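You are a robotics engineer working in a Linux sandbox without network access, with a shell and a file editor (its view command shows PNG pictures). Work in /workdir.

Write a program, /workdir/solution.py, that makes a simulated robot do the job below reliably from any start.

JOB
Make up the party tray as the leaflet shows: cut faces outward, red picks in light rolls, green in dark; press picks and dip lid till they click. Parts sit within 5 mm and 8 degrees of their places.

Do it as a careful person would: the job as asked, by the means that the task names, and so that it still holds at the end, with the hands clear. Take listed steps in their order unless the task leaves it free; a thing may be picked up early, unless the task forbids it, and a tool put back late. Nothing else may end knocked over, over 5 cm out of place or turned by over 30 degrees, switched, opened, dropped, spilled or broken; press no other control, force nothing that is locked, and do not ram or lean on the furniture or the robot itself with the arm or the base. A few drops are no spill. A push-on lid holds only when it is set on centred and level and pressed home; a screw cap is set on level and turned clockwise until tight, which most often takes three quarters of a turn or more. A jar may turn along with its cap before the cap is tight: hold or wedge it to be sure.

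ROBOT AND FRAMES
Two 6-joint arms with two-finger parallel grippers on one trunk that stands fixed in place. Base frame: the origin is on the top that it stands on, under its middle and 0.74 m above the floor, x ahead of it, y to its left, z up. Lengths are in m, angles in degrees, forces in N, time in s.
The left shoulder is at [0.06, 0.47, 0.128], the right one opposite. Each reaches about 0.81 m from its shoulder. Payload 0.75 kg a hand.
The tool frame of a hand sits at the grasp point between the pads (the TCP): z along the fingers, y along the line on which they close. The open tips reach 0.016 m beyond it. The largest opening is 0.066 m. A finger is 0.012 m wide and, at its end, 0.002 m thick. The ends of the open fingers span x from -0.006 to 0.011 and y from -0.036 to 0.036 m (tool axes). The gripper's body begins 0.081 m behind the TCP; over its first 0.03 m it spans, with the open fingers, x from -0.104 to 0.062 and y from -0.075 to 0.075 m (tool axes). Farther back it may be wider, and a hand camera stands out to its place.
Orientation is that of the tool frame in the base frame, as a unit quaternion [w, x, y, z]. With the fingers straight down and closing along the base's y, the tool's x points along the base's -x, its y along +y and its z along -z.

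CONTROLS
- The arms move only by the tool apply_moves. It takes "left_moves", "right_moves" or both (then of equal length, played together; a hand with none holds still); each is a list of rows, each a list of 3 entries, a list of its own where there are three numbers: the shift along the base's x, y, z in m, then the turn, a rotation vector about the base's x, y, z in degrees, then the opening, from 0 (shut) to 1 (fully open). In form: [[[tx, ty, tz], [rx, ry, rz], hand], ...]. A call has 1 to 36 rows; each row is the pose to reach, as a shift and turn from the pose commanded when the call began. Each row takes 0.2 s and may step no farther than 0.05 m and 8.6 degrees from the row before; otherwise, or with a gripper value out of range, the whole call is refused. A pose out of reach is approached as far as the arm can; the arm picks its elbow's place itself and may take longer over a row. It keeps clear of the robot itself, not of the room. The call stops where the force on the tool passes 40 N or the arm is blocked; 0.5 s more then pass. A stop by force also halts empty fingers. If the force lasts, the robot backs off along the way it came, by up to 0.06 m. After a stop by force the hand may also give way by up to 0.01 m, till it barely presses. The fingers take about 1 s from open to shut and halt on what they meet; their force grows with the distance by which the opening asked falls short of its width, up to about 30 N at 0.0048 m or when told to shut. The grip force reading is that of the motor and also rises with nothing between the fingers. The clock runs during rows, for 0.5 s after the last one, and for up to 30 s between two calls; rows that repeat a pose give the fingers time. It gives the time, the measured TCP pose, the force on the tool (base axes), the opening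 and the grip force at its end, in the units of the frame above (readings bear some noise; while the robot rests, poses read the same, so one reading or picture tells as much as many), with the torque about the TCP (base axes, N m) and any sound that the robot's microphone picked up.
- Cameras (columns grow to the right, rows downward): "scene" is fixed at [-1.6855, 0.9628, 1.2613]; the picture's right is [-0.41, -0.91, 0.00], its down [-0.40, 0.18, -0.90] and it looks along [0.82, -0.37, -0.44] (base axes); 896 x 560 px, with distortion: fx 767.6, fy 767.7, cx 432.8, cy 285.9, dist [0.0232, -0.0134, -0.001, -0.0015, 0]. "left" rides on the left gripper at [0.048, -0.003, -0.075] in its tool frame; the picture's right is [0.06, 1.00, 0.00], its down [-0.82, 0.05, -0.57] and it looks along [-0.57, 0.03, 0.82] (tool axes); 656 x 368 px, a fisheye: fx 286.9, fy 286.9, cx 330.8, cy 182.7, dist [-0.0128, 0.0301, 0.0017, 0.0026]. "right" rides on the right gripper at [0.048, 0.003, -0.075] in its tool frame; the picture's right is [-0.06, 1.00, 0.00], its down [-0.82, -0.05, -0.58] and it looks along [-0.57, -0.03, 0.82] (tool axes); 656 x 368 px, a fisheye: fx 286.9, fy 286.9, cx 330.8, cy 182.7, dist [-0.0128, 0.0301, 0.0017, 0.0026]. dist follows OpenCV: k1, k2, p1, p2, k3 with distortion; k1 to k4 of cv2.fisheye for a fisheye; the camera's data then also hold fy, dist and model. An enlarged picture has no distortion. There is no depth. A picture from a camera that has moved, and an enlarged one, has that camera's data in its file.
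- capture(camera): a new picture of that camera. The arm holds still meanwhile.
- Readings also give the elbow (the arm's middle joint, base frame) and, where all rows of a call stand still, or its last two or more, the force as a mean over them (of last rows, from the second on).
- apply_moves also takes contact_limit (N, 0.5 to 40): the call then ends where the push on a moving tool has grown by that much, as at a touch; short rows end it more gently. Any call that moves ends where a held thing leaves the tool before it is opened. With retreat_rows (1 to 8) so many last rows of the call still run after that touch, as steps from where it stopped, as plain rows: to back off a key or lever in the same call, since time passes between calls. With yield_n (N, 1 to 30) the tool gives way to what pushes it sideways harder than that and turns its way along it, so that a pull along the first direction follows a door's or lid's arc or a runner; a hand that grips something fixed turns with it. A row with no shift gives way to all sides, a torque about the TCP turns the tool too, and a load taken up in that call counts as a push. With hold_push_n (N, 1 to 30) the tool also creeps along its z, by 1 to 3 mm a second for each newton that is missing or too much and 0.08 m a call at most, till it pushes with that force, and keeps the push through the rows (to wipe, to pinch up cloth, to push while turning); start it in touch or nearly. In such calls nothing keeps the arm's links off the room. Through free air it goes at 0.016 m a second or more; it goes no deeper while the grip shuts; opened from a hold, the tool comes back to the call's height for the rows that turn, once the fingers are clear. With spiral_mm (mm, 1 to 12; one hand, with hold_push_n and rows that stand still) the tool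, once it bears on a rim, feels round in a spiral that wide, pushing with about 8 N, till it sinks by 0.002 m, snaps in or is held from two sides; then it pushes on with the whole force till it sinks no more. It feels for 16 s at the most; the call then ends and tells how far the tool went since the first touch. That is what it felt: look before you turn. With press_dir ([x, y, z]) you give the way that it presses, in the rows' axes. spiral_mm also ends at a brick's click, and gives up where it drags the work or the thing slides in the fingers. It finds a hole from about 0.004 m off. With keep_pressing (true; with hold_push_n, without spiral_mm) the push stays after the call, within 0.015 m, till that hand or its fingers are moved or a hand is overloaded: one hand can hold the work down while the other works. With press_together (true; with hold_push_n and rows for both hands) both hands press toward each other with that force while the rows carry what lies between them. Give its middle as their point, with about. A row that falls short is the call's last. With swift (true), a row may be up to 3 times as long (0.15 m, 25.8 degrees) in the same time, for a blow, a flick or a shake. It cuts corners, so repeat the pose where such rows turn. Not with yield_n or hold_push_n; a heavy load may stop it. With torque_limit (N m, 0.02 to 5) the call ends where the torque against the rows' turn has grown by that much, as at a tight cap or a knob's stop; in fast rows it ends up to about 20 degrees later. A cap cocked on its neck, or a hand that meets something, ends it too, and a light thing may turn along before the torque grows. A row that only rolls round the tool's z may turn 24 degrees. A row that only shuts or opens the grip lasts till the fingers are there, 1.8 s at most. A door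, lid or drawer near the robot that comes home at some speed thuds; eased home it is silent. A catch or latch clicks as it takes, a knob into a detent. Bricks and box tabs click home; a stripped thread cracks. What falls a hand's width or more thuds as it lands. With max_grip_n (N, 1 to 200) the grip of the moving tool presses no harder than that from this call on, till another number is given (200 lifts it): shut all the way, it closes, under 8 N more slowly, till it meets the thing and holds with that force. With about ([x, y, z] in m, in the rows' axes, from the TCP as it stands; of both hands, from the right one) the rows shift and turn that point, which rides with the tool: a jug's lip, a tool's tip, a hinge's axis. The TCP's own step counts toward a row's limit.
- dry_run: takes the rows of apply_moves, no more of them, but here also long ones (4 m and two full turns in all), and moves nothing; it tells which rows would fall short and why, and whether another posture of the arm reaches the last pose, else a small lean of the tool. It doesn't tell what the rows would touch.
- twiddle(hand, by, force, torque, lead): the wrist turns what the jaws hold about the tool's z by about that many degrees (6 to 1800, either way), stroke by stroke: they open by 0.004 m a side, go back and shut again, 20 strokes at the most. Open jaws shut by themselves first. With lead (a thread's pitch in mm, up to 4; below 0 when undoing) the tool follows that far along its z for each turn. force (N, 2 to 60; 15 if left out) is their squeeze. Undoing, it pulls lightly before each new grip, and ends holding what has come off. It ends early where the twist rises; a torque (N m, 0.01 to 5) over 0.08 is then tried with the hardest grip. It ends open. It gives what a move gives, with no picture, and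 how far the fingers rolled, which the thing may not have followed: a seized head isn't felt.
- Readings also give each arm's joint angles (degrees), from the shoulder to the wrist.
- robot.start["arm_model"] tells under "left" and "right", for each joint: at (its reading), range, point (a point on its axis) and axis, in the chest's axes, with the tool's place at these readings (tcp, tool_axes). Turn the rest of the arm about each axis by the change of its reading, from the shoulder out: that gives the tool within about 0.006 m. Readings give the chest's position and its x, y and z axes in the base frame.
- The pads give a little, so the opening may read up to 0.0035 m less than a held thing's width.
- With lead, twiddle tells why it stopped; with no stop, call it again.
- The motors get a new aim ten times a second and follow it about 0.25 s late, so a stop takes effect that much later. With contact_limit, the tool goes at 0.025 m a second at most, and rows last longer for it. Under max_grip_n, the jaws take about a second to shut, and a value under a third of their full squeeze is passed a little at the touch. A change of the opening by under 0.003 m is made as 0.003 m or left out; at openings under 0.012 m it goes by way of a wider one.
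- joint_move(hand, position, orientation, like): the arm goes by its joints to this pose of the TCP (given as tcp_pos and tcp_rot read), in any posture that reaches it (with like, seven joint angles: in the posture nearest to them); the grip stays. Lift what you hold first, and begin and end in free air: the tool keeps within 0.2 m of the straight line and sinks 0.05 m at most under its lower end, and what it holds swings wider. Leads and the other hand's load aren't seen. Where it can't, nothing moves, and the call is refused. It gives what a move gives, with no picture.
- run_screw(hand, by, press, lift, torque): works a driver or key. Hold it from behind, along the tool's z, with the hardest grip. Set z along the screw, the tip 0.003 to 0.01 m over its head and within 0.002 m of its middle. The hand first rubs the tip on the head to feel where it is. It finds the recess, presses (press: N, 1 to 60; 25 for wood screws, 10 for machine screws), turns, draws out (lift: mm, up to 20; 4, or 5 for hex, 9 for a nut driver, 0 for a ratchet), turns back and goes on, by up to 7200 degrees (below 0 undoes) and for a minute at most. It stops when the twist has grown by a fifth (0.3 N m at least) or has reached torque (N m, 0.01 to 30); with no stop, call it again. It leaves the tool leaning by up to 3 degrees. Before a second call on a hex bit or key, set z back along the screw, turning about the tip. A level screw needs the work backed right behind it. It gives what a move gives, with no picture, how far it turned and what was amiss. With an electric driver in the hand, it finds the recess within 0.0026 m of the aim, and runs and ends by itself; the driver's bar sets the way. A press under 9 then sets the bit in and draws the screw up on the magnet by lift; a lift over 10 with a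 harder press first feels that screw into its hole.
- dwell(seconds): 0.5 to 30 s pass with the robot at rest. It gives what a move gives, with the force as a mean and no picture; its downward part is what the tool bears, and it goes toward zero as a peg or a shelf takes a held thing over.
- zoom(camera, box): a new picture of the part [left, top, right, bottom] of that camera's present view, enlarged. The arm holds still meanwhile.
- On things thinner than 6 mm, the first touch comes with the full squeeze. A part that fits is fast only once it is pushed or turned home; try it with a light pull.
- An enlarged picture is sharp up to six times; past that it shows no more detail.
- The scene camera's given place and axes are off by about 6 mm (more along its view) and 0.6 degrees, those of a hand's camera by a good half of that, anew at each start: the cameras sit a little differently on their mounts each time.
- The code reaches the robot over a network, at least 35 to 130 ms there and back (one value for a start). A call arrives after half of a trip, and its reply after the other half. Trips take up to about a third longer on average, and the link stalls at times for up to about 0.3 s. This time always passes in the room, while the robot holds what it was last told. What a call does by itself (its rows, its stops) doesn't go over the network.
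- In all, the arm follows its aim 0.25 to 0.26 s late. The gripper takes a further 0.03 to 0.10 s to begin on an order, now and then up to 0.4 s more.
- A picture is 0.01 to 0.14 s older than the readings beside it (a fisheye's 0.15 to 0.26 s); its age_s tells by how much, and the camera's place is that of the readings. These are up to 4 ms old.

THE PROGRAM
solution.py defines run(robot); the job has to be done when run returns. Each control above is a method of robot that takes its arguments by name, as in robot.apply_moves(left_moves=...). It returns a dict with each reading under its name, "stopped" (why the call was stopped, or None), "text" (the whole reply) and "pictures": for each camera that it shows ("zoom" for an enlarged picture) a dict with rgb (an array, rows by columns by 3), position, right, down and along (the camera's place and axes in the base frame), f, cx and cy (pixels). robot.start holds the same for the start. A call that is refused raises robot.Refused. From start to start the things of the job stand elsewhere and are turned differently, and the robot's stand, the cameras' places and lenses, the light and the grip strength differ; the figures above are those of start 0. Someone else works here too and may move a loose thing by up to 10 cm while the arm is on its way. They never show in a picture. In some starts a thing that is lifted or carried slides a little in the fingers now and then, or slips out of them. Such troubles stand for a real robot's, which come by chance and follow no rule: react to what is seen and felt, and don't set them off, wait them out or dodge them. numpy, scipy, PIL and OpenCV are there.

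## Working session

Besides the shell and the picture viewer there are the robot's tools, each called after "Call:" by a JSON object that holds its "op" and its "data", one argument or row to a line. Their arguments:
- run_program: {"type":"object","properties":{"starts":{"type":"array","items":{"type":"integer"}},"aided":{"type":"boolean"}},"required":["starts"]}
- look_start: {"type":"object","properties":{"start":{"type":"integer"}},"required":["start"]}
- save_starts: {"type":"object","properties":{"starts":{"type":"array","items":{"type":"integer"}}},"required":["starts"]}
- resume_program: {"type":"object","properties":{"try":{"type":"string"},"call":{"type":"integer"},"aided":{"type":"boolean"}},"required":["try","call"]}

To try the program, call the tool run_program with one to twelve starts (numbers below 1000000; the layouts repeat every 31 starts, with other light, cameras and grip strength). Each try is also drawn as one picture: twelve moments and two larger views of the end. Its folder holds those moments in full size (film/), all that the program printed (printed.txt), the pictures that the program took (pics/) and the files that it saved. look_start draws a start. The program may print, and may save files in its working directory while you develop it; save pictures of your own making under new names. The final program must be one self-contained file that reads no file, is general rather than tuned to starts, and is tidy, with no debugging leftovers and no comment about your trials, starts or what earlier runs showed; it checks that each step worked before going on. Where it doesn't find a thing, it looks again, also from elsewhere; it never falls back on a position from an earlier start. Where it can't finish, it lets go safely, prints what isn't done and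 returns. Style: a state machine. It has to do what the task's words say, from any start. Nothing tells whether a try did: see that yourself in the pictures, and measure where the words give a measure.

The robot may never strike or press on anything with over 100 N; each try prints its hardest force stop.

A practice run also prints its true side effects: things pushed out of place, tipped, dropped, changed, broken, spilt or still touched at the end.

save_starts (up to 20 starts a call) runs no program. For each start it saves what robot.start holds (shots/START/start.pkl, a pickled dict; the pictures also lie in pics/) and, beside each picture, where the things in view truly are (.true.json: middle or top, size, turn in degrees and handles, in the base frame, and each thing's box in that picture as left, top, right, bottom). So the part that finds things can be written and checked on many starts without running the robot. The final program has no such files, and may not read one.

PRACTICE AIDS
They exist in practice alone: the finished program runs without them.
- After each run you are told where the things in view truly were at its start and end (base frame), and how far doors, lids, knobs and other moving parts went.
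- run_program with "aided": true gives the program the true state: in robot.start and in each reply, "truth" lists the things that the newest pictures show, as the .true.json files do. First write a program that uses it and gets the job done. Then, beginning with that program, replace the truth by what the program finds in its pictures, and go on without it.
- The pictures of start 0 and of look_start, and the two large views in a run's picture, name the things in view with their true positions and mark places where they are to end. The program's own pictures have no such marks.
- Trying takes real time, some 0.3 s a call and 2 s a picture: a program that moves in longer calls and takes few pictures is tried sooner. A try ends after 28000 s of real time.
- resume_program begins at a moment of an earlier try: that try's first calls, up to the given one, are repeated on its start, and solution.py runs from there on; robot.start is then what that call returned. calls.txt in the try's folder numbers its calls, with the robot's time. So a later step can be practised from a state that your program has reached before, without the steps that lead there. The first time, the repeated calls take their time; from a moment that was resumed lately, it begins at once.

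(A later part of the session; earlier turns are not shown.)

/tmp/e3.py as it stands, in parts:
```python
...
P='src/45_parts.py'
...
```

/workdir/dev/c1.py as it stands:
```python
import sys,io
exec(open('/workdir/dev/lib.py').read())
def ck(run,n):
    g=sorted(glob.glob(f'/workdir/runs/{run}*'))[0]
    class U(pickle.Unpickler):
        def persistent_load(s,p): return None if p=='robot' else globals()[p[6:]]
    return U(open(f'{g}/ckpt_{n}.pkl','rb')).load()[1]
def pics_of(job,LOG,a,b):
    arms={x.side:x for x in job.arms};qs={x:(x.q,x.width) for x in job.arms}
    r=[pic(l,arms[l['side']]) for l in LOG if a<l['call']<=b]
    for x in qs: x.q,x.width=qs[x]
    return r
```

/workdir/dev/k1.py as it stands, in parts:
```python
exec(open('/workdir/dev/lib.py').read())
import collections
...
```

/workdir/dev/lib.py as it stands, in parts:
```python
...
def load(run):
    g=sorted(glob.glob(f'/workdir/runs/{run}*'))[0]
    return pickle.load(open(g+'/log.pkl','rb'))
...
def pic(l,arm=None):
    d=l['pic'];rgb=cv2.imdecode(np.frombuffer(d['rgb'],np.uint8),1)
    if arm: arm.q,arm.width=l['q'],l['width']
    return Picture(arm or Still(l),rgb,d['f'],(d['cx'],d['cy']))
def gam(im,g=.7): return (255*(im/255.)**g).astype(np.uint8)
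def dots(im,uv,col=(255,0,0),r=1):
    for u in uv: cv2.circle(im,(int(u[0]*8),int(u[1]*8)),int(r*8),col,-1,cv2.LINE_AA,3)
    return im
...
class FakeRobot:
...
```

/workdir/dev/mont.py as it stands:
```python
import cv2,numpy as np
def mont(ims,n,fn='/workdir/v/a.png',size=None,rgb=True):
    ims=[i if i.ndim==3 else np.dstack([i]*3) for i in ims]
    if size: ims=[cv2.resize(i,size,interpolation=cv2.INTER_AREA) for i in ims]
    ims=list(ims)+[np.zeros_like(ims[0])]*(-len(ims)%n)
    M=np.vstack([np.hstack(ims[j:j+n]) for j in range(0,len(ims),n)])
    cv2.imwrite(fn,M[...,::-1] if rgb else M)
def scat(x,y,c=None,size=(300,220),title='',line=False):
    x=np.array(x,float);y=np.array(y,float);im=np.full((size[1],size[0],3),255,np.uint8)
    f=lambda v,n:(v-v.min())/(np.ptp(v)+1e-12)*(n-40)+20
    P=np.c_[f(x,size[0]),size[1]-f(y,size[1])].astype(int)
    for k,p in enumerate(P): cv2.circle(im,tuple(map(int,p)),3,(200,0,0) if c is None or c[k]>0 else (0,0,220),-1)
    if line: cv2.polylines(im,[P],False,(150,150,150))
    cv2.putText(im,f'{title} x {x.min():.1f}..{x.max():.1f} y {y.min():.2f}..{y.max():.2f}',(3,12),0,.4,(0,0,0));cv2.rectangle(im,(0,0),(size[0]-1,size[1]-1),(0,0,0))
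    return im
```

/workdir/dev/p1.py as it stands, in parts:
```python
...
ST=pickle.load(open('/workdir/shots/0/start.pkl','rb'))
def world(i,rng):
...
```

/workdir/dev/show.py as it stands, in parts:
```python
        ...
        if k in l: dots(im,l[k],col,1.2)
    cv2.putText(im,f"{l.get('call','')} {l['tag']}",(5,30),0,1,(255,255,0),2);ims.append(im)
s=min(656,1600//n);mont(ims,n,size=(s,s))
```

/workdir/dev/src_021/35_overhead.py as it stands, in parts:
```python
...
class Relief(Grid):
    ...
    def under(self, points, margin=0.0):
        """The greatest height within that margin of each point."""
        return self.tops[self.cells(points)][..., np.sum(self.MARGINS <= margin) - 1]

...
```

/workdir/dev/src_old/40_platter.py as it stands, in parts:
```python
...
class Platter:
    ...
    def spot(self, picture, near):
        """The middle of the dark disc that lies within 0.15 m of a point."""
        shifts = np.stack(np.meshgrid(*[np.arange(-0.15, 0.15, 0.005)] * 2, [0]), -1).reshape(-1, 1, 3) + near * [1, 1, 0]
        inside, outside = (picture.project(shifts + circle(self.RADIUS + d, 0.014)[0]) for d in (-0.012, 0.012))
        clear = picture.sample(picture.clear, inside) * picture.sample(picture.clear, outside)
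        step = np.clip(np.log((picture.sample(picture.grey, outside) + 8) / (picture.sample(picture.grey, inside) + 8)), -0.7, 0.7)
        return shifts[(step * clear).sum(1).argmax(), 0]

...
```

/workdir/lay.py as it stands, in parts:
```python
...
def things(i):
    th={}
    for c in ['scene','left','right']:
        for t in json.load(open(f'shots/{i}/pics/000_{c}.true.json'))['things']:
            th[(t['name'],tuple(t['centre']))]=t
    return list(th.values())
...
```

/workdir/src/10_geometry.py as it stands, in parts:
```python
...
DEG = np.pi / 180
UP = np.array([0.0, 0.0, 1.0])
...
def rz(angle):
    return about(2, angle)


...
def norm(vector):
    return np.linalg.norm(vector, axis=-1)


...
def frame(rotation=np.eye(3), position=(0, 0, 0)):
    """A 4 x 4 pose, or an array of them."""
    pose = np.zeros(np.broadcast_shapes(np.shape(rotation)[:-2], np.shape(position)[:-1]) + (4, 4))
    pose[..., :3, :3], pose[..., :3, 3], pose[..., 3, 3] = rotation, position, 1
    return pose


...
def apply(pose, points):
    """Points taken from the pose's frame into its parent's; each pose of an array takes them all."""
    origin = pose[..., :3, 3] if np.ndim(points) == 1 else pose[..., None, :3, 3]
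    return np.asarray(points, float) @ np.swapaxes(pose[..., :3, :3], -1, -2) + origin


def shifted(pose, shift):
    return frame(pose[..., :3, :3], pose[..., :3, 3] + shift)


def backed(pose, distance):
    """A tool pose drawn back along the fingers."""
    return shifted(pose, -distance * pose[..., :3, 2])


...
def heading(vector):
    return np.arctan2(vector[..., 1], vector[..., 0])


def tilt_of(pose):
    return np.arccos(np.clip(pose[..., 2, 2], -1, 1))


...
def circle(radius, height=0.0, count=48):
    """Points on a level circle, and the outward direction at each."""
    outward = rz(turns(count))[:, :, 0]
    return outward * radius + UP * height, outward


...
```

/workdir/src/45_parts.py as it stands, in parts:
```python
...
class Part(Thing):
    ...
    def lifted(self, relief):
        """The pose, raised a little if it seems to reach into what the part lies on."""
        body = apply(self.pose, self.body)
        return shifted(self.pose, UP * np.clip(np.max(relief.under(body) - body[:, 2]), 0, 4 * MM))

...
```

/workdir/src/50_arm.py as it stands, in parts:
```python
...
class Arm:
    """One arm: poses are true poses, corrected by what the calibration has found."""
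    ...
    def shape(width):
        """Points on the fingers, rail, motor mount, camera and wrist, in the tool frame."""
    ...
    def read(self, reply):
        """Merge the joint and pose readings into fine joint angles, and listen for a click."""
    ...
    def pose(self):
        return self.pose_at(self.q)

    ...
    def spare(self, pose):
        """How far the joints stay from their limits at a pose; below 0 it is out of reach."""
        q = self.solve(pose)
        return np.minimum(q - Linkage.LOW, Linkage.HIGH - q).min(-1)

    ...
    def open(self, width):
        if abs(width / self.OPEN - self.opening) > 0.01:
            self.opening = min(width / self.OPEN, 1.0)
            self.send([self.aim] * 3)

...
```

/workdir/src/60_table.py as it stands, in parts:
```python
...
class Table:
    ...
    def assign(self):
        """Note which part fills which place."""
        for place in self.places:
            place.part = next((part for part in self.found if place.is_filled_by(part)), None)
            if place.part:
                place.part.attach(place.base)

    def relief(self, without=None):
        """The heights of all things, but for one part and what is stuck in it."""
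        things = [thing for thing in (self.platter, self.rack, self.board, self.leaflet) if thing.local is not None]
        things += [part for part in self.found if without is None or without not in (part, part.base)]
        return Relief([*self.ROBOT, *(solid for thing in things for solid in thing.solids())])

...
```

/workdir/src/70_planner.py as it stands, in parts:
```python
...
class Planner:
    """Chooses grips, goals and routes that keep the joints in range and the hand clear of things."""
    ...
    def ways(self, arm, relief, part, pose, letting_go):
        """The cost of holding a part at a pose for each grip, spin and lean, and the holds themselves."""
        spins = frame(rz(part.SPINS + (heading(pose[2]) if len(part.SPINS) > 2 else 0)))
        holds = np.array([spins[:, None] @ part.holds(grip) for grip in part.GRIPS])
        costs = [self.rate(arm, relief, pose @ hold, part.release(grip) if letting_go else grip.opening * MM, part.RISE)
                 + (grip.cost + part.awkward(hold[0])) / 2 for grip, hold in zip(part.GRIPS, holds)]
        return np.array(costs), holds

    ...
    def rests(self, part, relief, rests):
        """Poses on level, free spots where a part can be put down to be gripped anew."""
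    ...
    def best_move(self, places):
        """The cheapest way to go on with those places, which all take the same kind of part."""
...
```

```bash
cd /workdir && python3 - <<'E'
exec(open('dev/c1.py').read())
job=ck('024_start50',288);T=job.table;P=job.planner
part=[p for p in T.found if p.name=='dark roll' and p.base is None][0]
print(part.centre,heading(part.pose[:3,0])/DEG,tilt_of(part.pose)/DEG,T.leaflet.centre)
rel=T.relief(part);arm=job.arms[0]
c,h=P.ways(arm,rel,part,part.lifted(rel),False)
for g in range(3):
  for s in range(2):
    tools=part.pose@h[g,s];sp=np.stack([arm.spare(t) for t in(tools,backed(tools,.025),backed(tools,.05),shifted(tools,UP*.025))]).min(0)
    k=[i for i in list(range(60,72))+list(range(0,13))]
    print(g,s,' '.join(f'{(i*5+180)%360-180}:{sp[i]/DEG:.0f}/{c[g,s,i]:.1f}' for i in k if sp[i]>-.1))
places=[p for p in T.places if not p.done and p.name=='dark roll']
for arm in job.arms:
  c,h=P.ways(arm,rel,part,places[0].pose,True)
  for g in range(3): print(arm.side,g,' '.join(f'{(i*5+180)%360-180}:{c[g,:,i].min():.1f}' for i in k if np.isfinite(c[g,:,i].min())))
print(len(P.rests(part,rel,part.RESTS[:1])),np.unique(np.array(P.rests(part,rel,part.RESTS[:1]))[:,:3,3].round(2),axis=0))
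E
```

```text
[0.643 0.242 0.025] 81.56040807193332 2.1454803758874625 [ 0.545 -0.006 -0.   ]
0 0 
0 1 
1 0 
1 1 
2 0 -55:-4/inf -50:-5/inf -45:-2/inf -40:4/inf -35:11/inf -30:9/inf -25:5/inf -20:3/inf -15:1/inf -10:-1/inf
2 1 15:10/inf 20:15/inf 25:19/inf 30:20/inf 35:12/inf 40:5/inf 45:-1/inf 50:-5/inf 55:-4/inf
left 0 -45:4.3 -40:2.5 -35:1.5 -30:0.8 -25:0.6 -20:0.5 -15:2.8 20:0.4 25:0.4 30:0.8 35:1.5 40:7.0
left 1 -45:4.7 -40:2.9 -35:1.9 -30:1.2 -25:1.0 -20:0.9 -15:3.2 20:0.8 25:0.8 30:1.2 35:1.9 40:7.4
left 2 -25:7.2 -20:5.7 25:4.4 30:7.3
right 0 -50:7.6 -45:2.8 -40:2.5 -35:1.5 -30:0.8 -25:0.6 -20:0.2 -15:0.1 -10:0.1 10:0.1 15:0.1 20:0.2 25:0.4 30:0.8 35:1.5
right 1 -50:8.0 -45:3.2 -40:2.9 -35:1.9 -30:1.2 -25:1.0 -20:0.6 -15:0.5 -10:0.5 10:0.5 15:0.5 20:0.6 25:0.8 30:1.2 35:1.9
right 2 -25:7.1 -20:4.0 -15:2.4 -10:1.5 10:1.1 15:1.6 20:2.5 25:4.1 30:7.3
30 [[ 0.13  0.16  0.  ]
 [ 0.15 -0.16  0.  ]
 [ 0.15 -0.08  0.  ]
 [ 0.15  0.    0.  ]
 [ 0.15  0.08  0.  ]]
```

```bash
cd /workdir && sed -n 75,142p src/40_things.py; python3 - <<'E'
exec(open('dev/c1.py').read())
job=ck('024_start50',288);T=job.table;P=job.planner
part=[p for p in T.found if p.name=='dark roll' and p.base is None][0]
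rel=T.relief(part);arm=job.arms[0]
c,h=P.ways(arm,rel,part,part.lifted(rel),False)
im=cv2.cvtColor(np.clip(rel.tops[...,0]*2500,0,255).astype(np.uint8),cv2.COLOR_GRAY2RGB)
t=part.pose@h[2,1,5];pts=apply(t,arm.shape(.066));bad=pts[:,2]<=rel.under(pts)
print(arm.shape(.066)[bad]*1e3,pts[bad])
E
python3 -c "
import sys;sys.path.insert(0,'dev')
from lay import things
for i in (2,12,19):
  for t in things(i):
    if 'leaf' in t['name'] or 'platter' in t['name']: print(i,{k:v for k,v in t.items() if k!='box'})
" | cut -c1-250
```

```text
    PIECES = (block((-160, 160), (-140, 140), (0, 10)),)


class RackBoard(Board):
    """The cutting board that carries the rack for the picks."""

    RACK = rectangle(0.015, 0.125, [0.1155, 0, 0.032])
    RIM = np.vstack([Board.RIM[0], RACK[0]]), np.vstack([Board.RIM[1], -RACK[1]])
    HOLES = lattice([0.1165], np.arange(-2.5, 3) * 0.042, [0.01])
    PIECES = (*Board.PIECES, block((100.5, 130.5), (-125, 125), (10, 32)))


class Leaflet(Fixture):
    """The leaflet leans back from its lower edge, which is its y axis."""

    RIM = rectangle(0.15, 0.21, [0.075, 0, 0.135], ry(-60 * DEG))
    NORMAL = ry(-60 * DEG)[:, 2]
    PIECES = (np.vstack([block((-1, 195), (-210, 210), (0, 6)), block((149, 155), (-210, 210), (266,))]),)


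def pocket_walls():
    """Points and outward directions along both shoulders of the platter's ring and pocket walls."""
    walls = [(points, outward * side) for side, (points, outward) in ((-1, circle(0.0215, 0.0095)), (1, circle(0.0258, 0.0103)))]
    along = np.linspace(-0.021, 0.021, 7)[:, None]
    for pocket, quarter in product(turns(6), range(4)):
        out, side = rz(pocket + quarter * np.pi / 2).T[:2]
        for facing, span in zip((-1, 1), (0.0283, 0.0318) if quarter % 2 else (0.027, 0.0306)):
            walls.append((rz(pocket) @ [0.088, 0, 0.0074] + span * out + along * side, np.tile(facing * out, (7, 1))))
    return tuple(np.vstack(part) for part in zip(*walls))


class Platter(Fixture):
    """The platter; its x axis points to the far pocket, and pocket k lies at k * 60 degrees."""

    RADIUS, FLOOR, POCKET = 0.146, 0.0035, 0.088
    RIM, SHADE = circle(RADIUS, 0.0145, 96), -1
    CREST, EDGE, WALLS = circle(0.1408, 0.016, 96), circle(0.128, FLOOR, 96), pocket_walls()
    PIECES = (turned((146, 0), (146, 3.5)), turned((26, 0), (26, 10)),
              *(np.array([rz(turn + side * 7.5 * DEG) @ [r, 0, z] for side in (-1, 1) for r, z in
                          ((0.128, 0.003), (0.141, 0.016), (0.147, 0.016), (0.147, 0))]) for turn in turns(24)),
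              *(apply(frame(rz(pocket)) @ frame(rz(quarter), [0.088, 0, 0]), block((27, 32), (-31, 31), (0, 9.5)))
                for pocket in turns(6) for quarter in turns(4)))

    @property
    def level(self):
        return frame(rz(heading(self.pose[:3, 0])), self.pose[:3, 3])

    def match(self, pose, picture, reach, mask, detail=4):
        """Edges found for the outer rim, its crest, the edge of the floor and the pocket walls."""
        edges = ((self.RIM, 1, 0.1, -9, 0.9), (self.CREST, 0, 0.04, -9, 9),
                 (self.EDGE, 0, 0.04, -9, 0.8), (self.WALLS, -1, 0.04, 0.2, 9))
        eye, rows = apply(inv(pose), picture.eye), []
        for (points, outward), sign, faint, least, most in edges[:detail]:
            facing = ((eye - points) * outward).sum(1) / (eye - points)[:, 2]
            shown = (facing > least) & (facing < most)
            rows.append(picture.edges(picture.grey, *self.line(pose, picture, points[shown], outward[shown]), reach, sign, faint, mask))
        return np.vstack(rows)

    def find(self, masks, near, spread):
        """Fit the platter from a rough guess: first its rim, then its turn, then all its edges."""
        around = np.arange(-0.15, 0.15, 0.006)
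        start = self.sweep(masks, lattice(near[0, 3] + around, near[1, 3] + around, [heading(near[:3, 0])]))
        start = self.fit(start, masks, (25, 15, 8, 4, 3), spread, detail=1).pose
        fits = [self.fit(start @ frame(rz(turn)), masks, (6, 4), spread) for turn in np.arange(-28, 30, 4) * DEG]
        fits = [self.fit(fit.pose, masks, (6, 5, 4, 3, 2, 1.5), spread, 0.4) for fit in sorted(fits, key=lambda fit: -fit.count)[:3]]
        return max(fits, key=lambda fit: fit.count)


[[  -3.167  -36.611   13.   ]
 [  -4.833  -38.198    8.   ]
 [  -7.5    -40.738    0.   ]
 [ -10.167  -43.278   -8.   ]
 [ -12.808  -45.923  -16.   ]
 [ -15.269  -49.308  -24.   ]
 [ -17.142  -52.811  -32.   ]
 [ -18.425  -56.434  -40.   ]
 [ -19.708  -60.057  -48.   ]
 [ -20.991  -63.679  -56.   ]
 [ -22.274  -67.302  -64.   ]
 [ -23.557  -70.925  -72.   ]
 [ -24.84   -74.547  -80.   ]
 [   0.475  -38.198    8.   ]
 [  -0.766  -40.738    0.   ]
 [  -2.008  -43.278   -8.   ]
 [  -3.225  -45.923  -16.   ]
 [  -4.265  -49.308  -24.   ]
 [  -5.065  -52.811  -32.   ]
 [  -5.626  -56.434  -40.   ]
 [  -6.187  -60.057  -48.   ]
 [  -6.748  -63.679  -56.   ]
 [  -7.308  -67.302  -64.   ]
 [  -7.869  -70.925  -72.   ]
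 [  -8.43   -74.547  -80.   ]
 [   5.945  -38.198    8.   ]
 [   6.171  -40.738    0.   ]
 [   6.397  -43.278   -8.   ]
 [   6.648  -45.923  -16.   ]
 [   7.073  -49.308  -24.   ]
 [   7.377  -52.811  -32.   ]
 [   7.56   -56.434  -40.   ]
 [   7.743  -60.057  -48.   ]
 [   7.927  -63.679  -56.   ]
 [   8.11   -67.302  -64.   ]
 [  12.905  -40.738    0.   ]
 [  14.556  -43.278   -8.   ]
 [  16.231  -45.923  -16.   ]
 [  18.077  -49.308  -24.   ]
 [  19.453  -52.811  -32.   ]
 [  20.358  -56.434  -40.   ]
 [  21.264  -60.057  -48.   ]
 [  22.17   -63.679  -56.   ]
 [ -35.     -75.     -81.   ]
 [ -35.     -62.5    -81.   ]
 [ -35.     -50.     -81.   ]
 [ -35.     -37.5    -81.   ]
 [ -23.333  -75.     -81.   ]
 [ -23.333  -62.5    -81.   ]
 [ -23.333  -50.     -81.   ]
 [ -23.333  -37.5    -81.   ]
 [ -11.667  -75.     -81.   ]
 [ -11.667  -62.5    -81.   ]
 [ -11.667  -50.     -81.   ]
 [-104.     -30.     -81.   ]
 [ -92.2    -30.     -81.   ]
 [ -80.4    -30.     -81.   ]
 [-104.     -30.    -125.   ]] [[0.646 0.205 0.023]
 [0.646 0.203 0.028]
 [0.644 0.201 0.037]
 [0.642 0.198 0.045]
 [0.641 0.195 0.053]
 [0.639 0.192 0.061]
 [0.637 0.188 0.069]
 [0.634 0.185 0.077]
 [0.631 0.181 0.084]
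 [0.628 0.178 0.092]
 [0.625 0.174 0.1  ]
 [0.622 0.171 0.107]
 [0.619 0.168 0.115]
 [0.641 0.204 0.026]
 [0.638 0.202 0.034]
 [0.635 0.199 0.041]
 [0.632 0.197 0.049]
 [0.629 0.193 0.056]
 [0.626 0.19  0.064]
 [0.622 0.187 0.071]
 [0.619 0.183 0.078]
 [0.615 0.18  0.086]
 [0.612 0.177 0.093]
 [0.608 0.173 0.1  ]
 [0.605 0.17  0.108]
 [0.636 0.205 0.024]
 [0.632 0.203 0.031]
 [0.628 0.2   0.038]
 [0.624 0.198 0.045]
 [0.619 0.195 0.051]
 [0.615 0.192 0.058]
 [0.611 0.189 0.065]
 [0.607 0.185 0.072]
 [0.602 0.182 0.079]
 [0.598 0.179 0.086]
 [0.626 0.204 0.028]
 [0.621 0.202 0.034]
 [0.615 0.2   0.04 ]
 [0.61  0.197 0.047]
 [0.604 0.194 0.053]
 [0.599 0.191 0.06 ]
 [0.595 0.187 0.066]
 [0.59  0.184 0.073]
 [0.628 0.166 0.12 ]
 [0.63  0.178 0.121]
 [0.631 0.19  0.121]
 [0.633 0.203 0.121]
 [0.617 0.167 0.115]
 [0.619 0.18  0.116]
 [0.621 0.192 0.116]
 [0.623 0.204 0.116]
 [0.607 0.169 0.11 ]
 [0.609 0.181 0.11 ]
 [0.611 0.194 0.111]
 [0.695 0.2   0.152]
 [0.685 0.202 0.147]
 [0.675 0.204 0.142]
 [0.676 0.202 0.192]]
2 {'name': 'party platter', 'centre': [0.39, -0.06, 0.008], 'size': [0.292, 0.292, 0.016], 'yaw': -90.0, 'tilt': 0, 'foot_top_z': [0.0, 0.016]}
12 {'name': 'party platter', 'centre': [0.39, -0.01, 0.008], 'size': [0.292, 0.292, 0.016], 'yaw': -90.0, 'tilt': 0, 'foot_top_z': [0.0, 0.016]}
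19 {'name': 'party platter', 'centre': [0.372, -0.026, 0.008], 'size': [0.292, 0.292, 0.016], 'yaw': -89.0, 'tilt': 0, 'foot_top_z': [0.0, 0.016]}
19 {'name': 'leaflet', 'centre': [0.65, -0.01, 0.133], 'size': [0.42, 0.193, 0.265], 'yaw': -90.0, 'tilt': 0, 'foot_top_z': [0.0, 0.265]}
```

View /workdir/runs/024_start50/film.png

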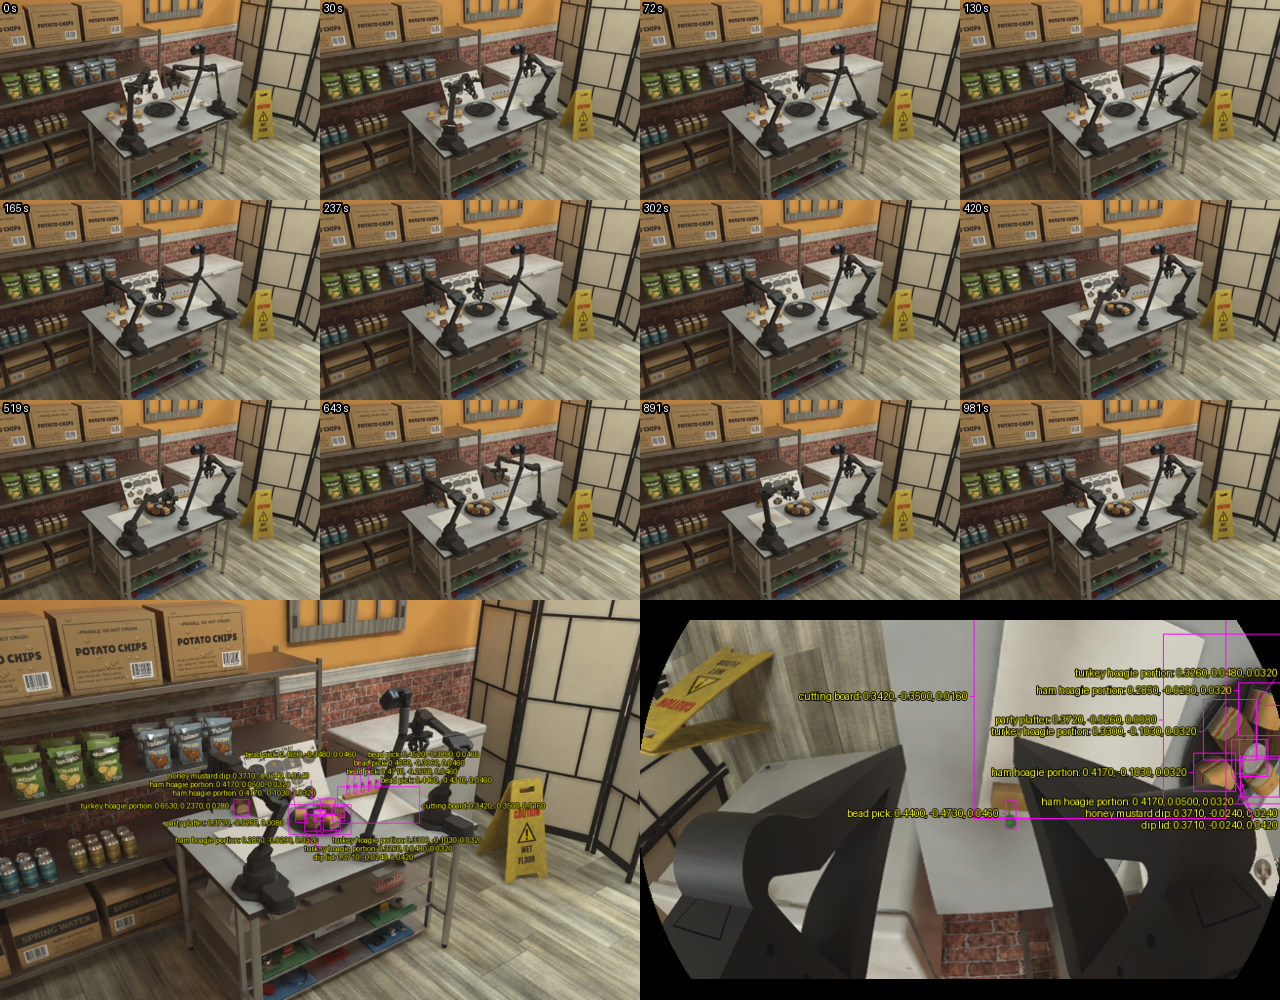

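```bash
cd /workdir && grep "=====" runs/022_start1/out.txt | head -9 | cut -c1-120; for r in 31 54; do grep "=====" runs/023_start$r/out.txt | sed -n 6,9p | cut -c1-120; done; cat > dev/p2.py <<'E'
# a part moved by up to 10 cm: is there a plan?
import sys
A=sys.argv[1:];sys.argv=sys.argv[:1]
exec(open('/workdir/dev/p1.py').read().split("if __name__")[0])
kind=eval(A[0]);rng=np.random.default_rng(int(A[1]));n=bad=0
arms=[Arm(FakeRobot(ST),s) for s in('left','right')]
while n<int(A[2]):
    i=int(rng.integers(31));T=world(i,np.random.default_rng(i));P=Planner(T,arms)
    ps=[p for p in T.parts if isinstance(p,kind)];part=ps[rng.integers(len(ps))]
    order=list(rng.permutation(len(T.parts)))
    for pl in T.places:
        c=[T.parts[k] for k in order if T.parts[k].name==pl.name and T.parts[k] is not part and T.parts[k].base is None]
        if not c: break
        c[0].pose=pl.pose;pl.clicked=True;T.assign()
    a=rng.uniform(0,2*np.pi);spot=part.centre+rng.uniform(.04,.1)*np.array([np.cos(a),np.sin(a),0])
    rel=T.relief(part);ring=spot+circle(.034,0,16)[0]
    if not(0.05<spot[0]<.73 and abs(spot[1])<.57) or rel.under(ring).max()>.011 or norm((spot-T.platter.centre)[:2])<.18: continue
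    spot[2]=rel.under(spot+circle(.02,0,16)[0]).max();part.pose=frame(rz(heading(part.pose[:3,0])),spot);n+=1
    pend=[p for p in T.places if not p.done];t=time.time()
    try: m=P.best_move([p for p in pend if p.name==pend[0].name]);r=f'{m.cost:.1f}' if m.cost>7 or not np.allclose(getattr(m,'skew',np.eye(4)),np.eye(4)) else None
    except Trouble: r='NONE';bad+=1
    if r: print(i,spot.round(3),round(heading(part.pose[:3,0])/DEG),'shoulder',round(norm(np.abs(spot[:2])-[.06,.47]),3),r,f'{time.time()-t:.1f}s',flush=True)
print(A,bad,'of',n)
E
(python3 dev/p2.py Roll 1 150 > /tmp/a1 &  python3 dev/p2.py Lid 2 60 > /tmp/a2; python3 dev/p2.py Cup 2 60 >> /tmp/a2; wait); cat /tmp/a1 /tmp/a2
```

```text
===== #36 dip cup right at [0.574, -0.439, 0.018] tilt 3 grip 0 lean 0 cost 0.0 place 0
===== #75 dip cup right at [0.576, -0.439, 0.015] tilt 3 grip 0 lean 0 cost 0.0 place 0
===== #101 dip lid right at [0.287, -0.469, 0.013] tilt 20 grip 0 lean 10 cost 0.8 place 1
===== #140 light roll left at [0.423, 0.366, 0.038] tilt 1 grip 0 lean 0 cost 0.0 place 2
===== #167 light roll left at [0.443, 0.198, 0.038] tilt 1 grip 0 lean 0 cost 0.0 place 4
===== #190 light roll left at [0.29, 0.488, 0.033] tilt 23 grip 0 lean 10 cost 2.7 place [0.15, 0.0, 0.0]
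===== #229 light roll left at [0.338, 0.515, 0.028] tilt 2 grip 0 lean 0 cost 2.5 place [0.15, 0.0, 0.0]
===== #251 light roll right at [0.149, 0.0, 0.027] tilt 0 grip 0 lean 0 cost 0.0 place 3
===== #278 dark roll left at [0.271, 0.221, 0.038] tilt 1 grip 0 lean 0 cost 0.0 place 6
===== #169 dark roll left at [0.19, 0.214, 0.037] tilt 1 grip 0 lean 0 cost 0.0 place 6
===== #193 dark roll left at [0.39, 0.479, 0.033] tilt 12 grip 0 lean 15 cost 0.2 place 7
===== #233 dark roll left at [0.461, 0.55, 0.027] tilt 1 grip 0 lean 15 cost 0.3 place 7
===== #258 dark roll left at [0.512, 0.356, 0.036] tilt 15 grip 0 lean -20 cost 0.6 place 5
===== #163 light roll right at [0.149, -0.001, 0.029] tilt 0 grip 0 lean 0 cost 0.0 place 3
===== #192 dark roll right at [0.179, -0.129, 0.028] tilt 0 grip 0 lean 0 cost 0.0 place 7
===== #231 dark roll left at [0.177, -0.056, 0.028] tilt 0 grip 0 lean 0 cost 0.0 place 6
===== #259 dark roll left at [0.256, 0.22, 0.038] tilt 1 grip 0 lean 30 cost 1.4 place 7
['Roll', '1', '150'] 0 of 150
['Lid', '2', '60'] 0 of 60
['Cup', '2', '60'] 0 of 60
```

```bash
cd /workdir && sed -n 27,88p runs/024_start50/out.txt | cut -c1-120 && python3 - <<'E'
exec(open('dev/lib.py').read())
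LOG,_=load('024_start50')
sel=[l for l in LOG if l['tag']!='survey' and 59<=l['call']<=129]
ims=[]
for l in sel:
    im=gam(pic(l).rgb).copy()
    for k,col in(('marks',(255,0,255)),('marks2',(0,255,255))):
        if k in l: dots(im,l[k],col,1.2)
    cv2.putText(im,f"{l.get('call','')} {l['tag']}",(5,30),0,1,(255,255,0),2);ims.append(im)
mont(ims[:12],4,size=(400,400))
E
```

```text
===== #58 dip lid right at [0.347, -0.492, 0.011] tilt 18 grip 0 lean -10 cost 0.8 place 1
APPROACH #58 t163
   fit dip lid 0.86/83 [0.6, -1.7, 2.6, 2.6, -0.7, -0.1] 
   trim 0 [-1.0, 0.6, -0.1, 0.2, 0.2, -0.1]
   fit dip lid 0.94/90 [-0.3, 0.0, 0.8, -0.0, 0.4, 0.2] 
   fit dip lid 0.84/162 [0.2, -0.0, -0.6, 0.0, -0.4, -0.2] 
GRASP #66 t181
   trim 0 [-0.7, 0.7, 0.0, -0.2, 0.2, -0.1]
   width 0.0566
CARRY #69 t187
   fit platter 0.87/119 [-0.1, 0.5, -0.1, 0.0, 0.0, 0.0] 
   fit dip lid 0.80/64 [0.3, 0.1, 0.9, 0.2, 0.1, 0.0] 
LINE_UP #74 t201
   trim 2 [0.1, 1.1, 1.5, 0.5, -0.1, -0.1]
   fit platter 0.87/93 [0.2, -0.0, 0.2, 0.0, 0.0, -0.0] 
   fit dip lid 0.81/65 [0.1, 0.1, 0.0, -0.2, 0.2, -0.0] 
   trim 2 [1.1, -0.2, -0.6, 0.1, -0.2, -0.0]
   fit platter 0.86/93 [-0.1, -0.2, -0.2, -0.0, -0.0, -0.0] 
   fit dip lid 0.78/62 [-0.0, -0.1, 0.1, -0.1, 0.1, -0.0] 
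SET_DOWN #83 t215
   land 2 [1.4, 1.3, 1.7, 0.1, -0.2, 0.0] [-1.8, -2.9, 6.2] False
CHECK #86 t220
   fit platter 0.91/138 [0.3, 0.4, 0.1, 0.0, -0.0, 0.0] 
   fit dip lid 0.80/74 [-1.2, -2.0, -0.3, 3.2, 10.2, -170.6] 
!!!!! SETBACK #88 the dip lid does not sit in its place
   seated [-0.5, -0.5, 1.4, 7.0, -0.0] False False
===== #88 dip lid right at [0.365, -0.022, 0.043] tilt 7 grip 0 lean 5 cost 1.4 place 1
APPROACH #88 t222
   fit dip lid 1.00/93 [0.2, 1.0, 0.0, -6.5, 1.3, 0.0] 
   trim 0 [0.1, 0.2, 0.6, -0.2, 0.1, 0.0]
   fit dip lid 0.95/81 [0.2, -0.1, 0.3, 0.0, -0.0, -0.0] 
   fit dip lid 0.98/172 [-0.1, 0.0, -0.1, 0.5, -0.1, 0.0] 
GRASP #93 t229
   trim 0 [-0.1, -1.0, -1.0, -0.2, -0.0, 0.0]
   width 0.057
CARRY #96 t235
   fit platter 0.98/160 [-0.0, 0.2, -0.1, 0.0, -0.2, -0.0] 
   fit dip lid 0.97/70 [-0.1, -0.0, -0.3, -0.1, 0.1, -0.0] 
LINE_UP #101 t248
   trim 2 [-0.5, -1.3, -0.9, -0.4, 0.1, 0.2]
   fit platter 0.92/113 [-0.4, -0.1, 0.2, 0.1, 0.1, -0.0] 
   fit dip lid 0.95/69 [-0.2, -0.0, 0.1, -0.1, -0.2, -0.0] 
   trim 1 [0.3, -0.1, 0.1, 0.1, 0.1, 0.2]
   fit platter 0.91/111 [0.0, -0.1, 0.0, 0.0, 0.0, -0.0] 
   fit dip lid 0.96/70 [0.0, -0.0, -0.1, -0.1, -0.2, 0.0] 
SET_DOWN #110 t264
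   land 2 [-0.3, 0.9, 1.0, 0.1, -0.0, 0.2] [1.2, 2.0, 7.0] False
CHECK #113 t268
   fit platter 0.91/165 [-0.1, 0.0, -0.3, -0.0, -0.0, 0.0] 
   fit dip lid 1.00/80 [-0.2, 0.2, 0.8, -0.5, -0.3, 89.0] 
   seated [0.7, 1.0, 1.7, 0.3, -0.0] True False
PRESS #115 t270
   fit platter 0.90/175 [0.0, 0.3, -0.1, -0.0, 0.0, -0.0] 
   fit dip lid 0.91/80 [-0.2, -0.1, 0.2, -0.0, -0.4, 0.0] 
   trim 1 [0.7, 0.4, -0.6, 0.1, -0.4, -0.1]
   land 1 [0.1, -0.0, -0.5, 0.1, -0.1, 0.1] [1.7, 2.3, 5.7] False
      >> 124 heard: snap
   press 4 [-0.1, -0.2, -1.6, -0.2, 0.1, 0.0] True
CHECK #126 t291
   fit platter 0.91/154 [0.0, -0.4, -0.1, -0.0, -0.0, 0.1] 
   fit dip lid 0.91/81 [-0.2, -0.2, 0.9, 0.1, 0.2, -0.1] 
   seated [0.3, 1.2, 0.9, 0.4, -0.0] True True
```

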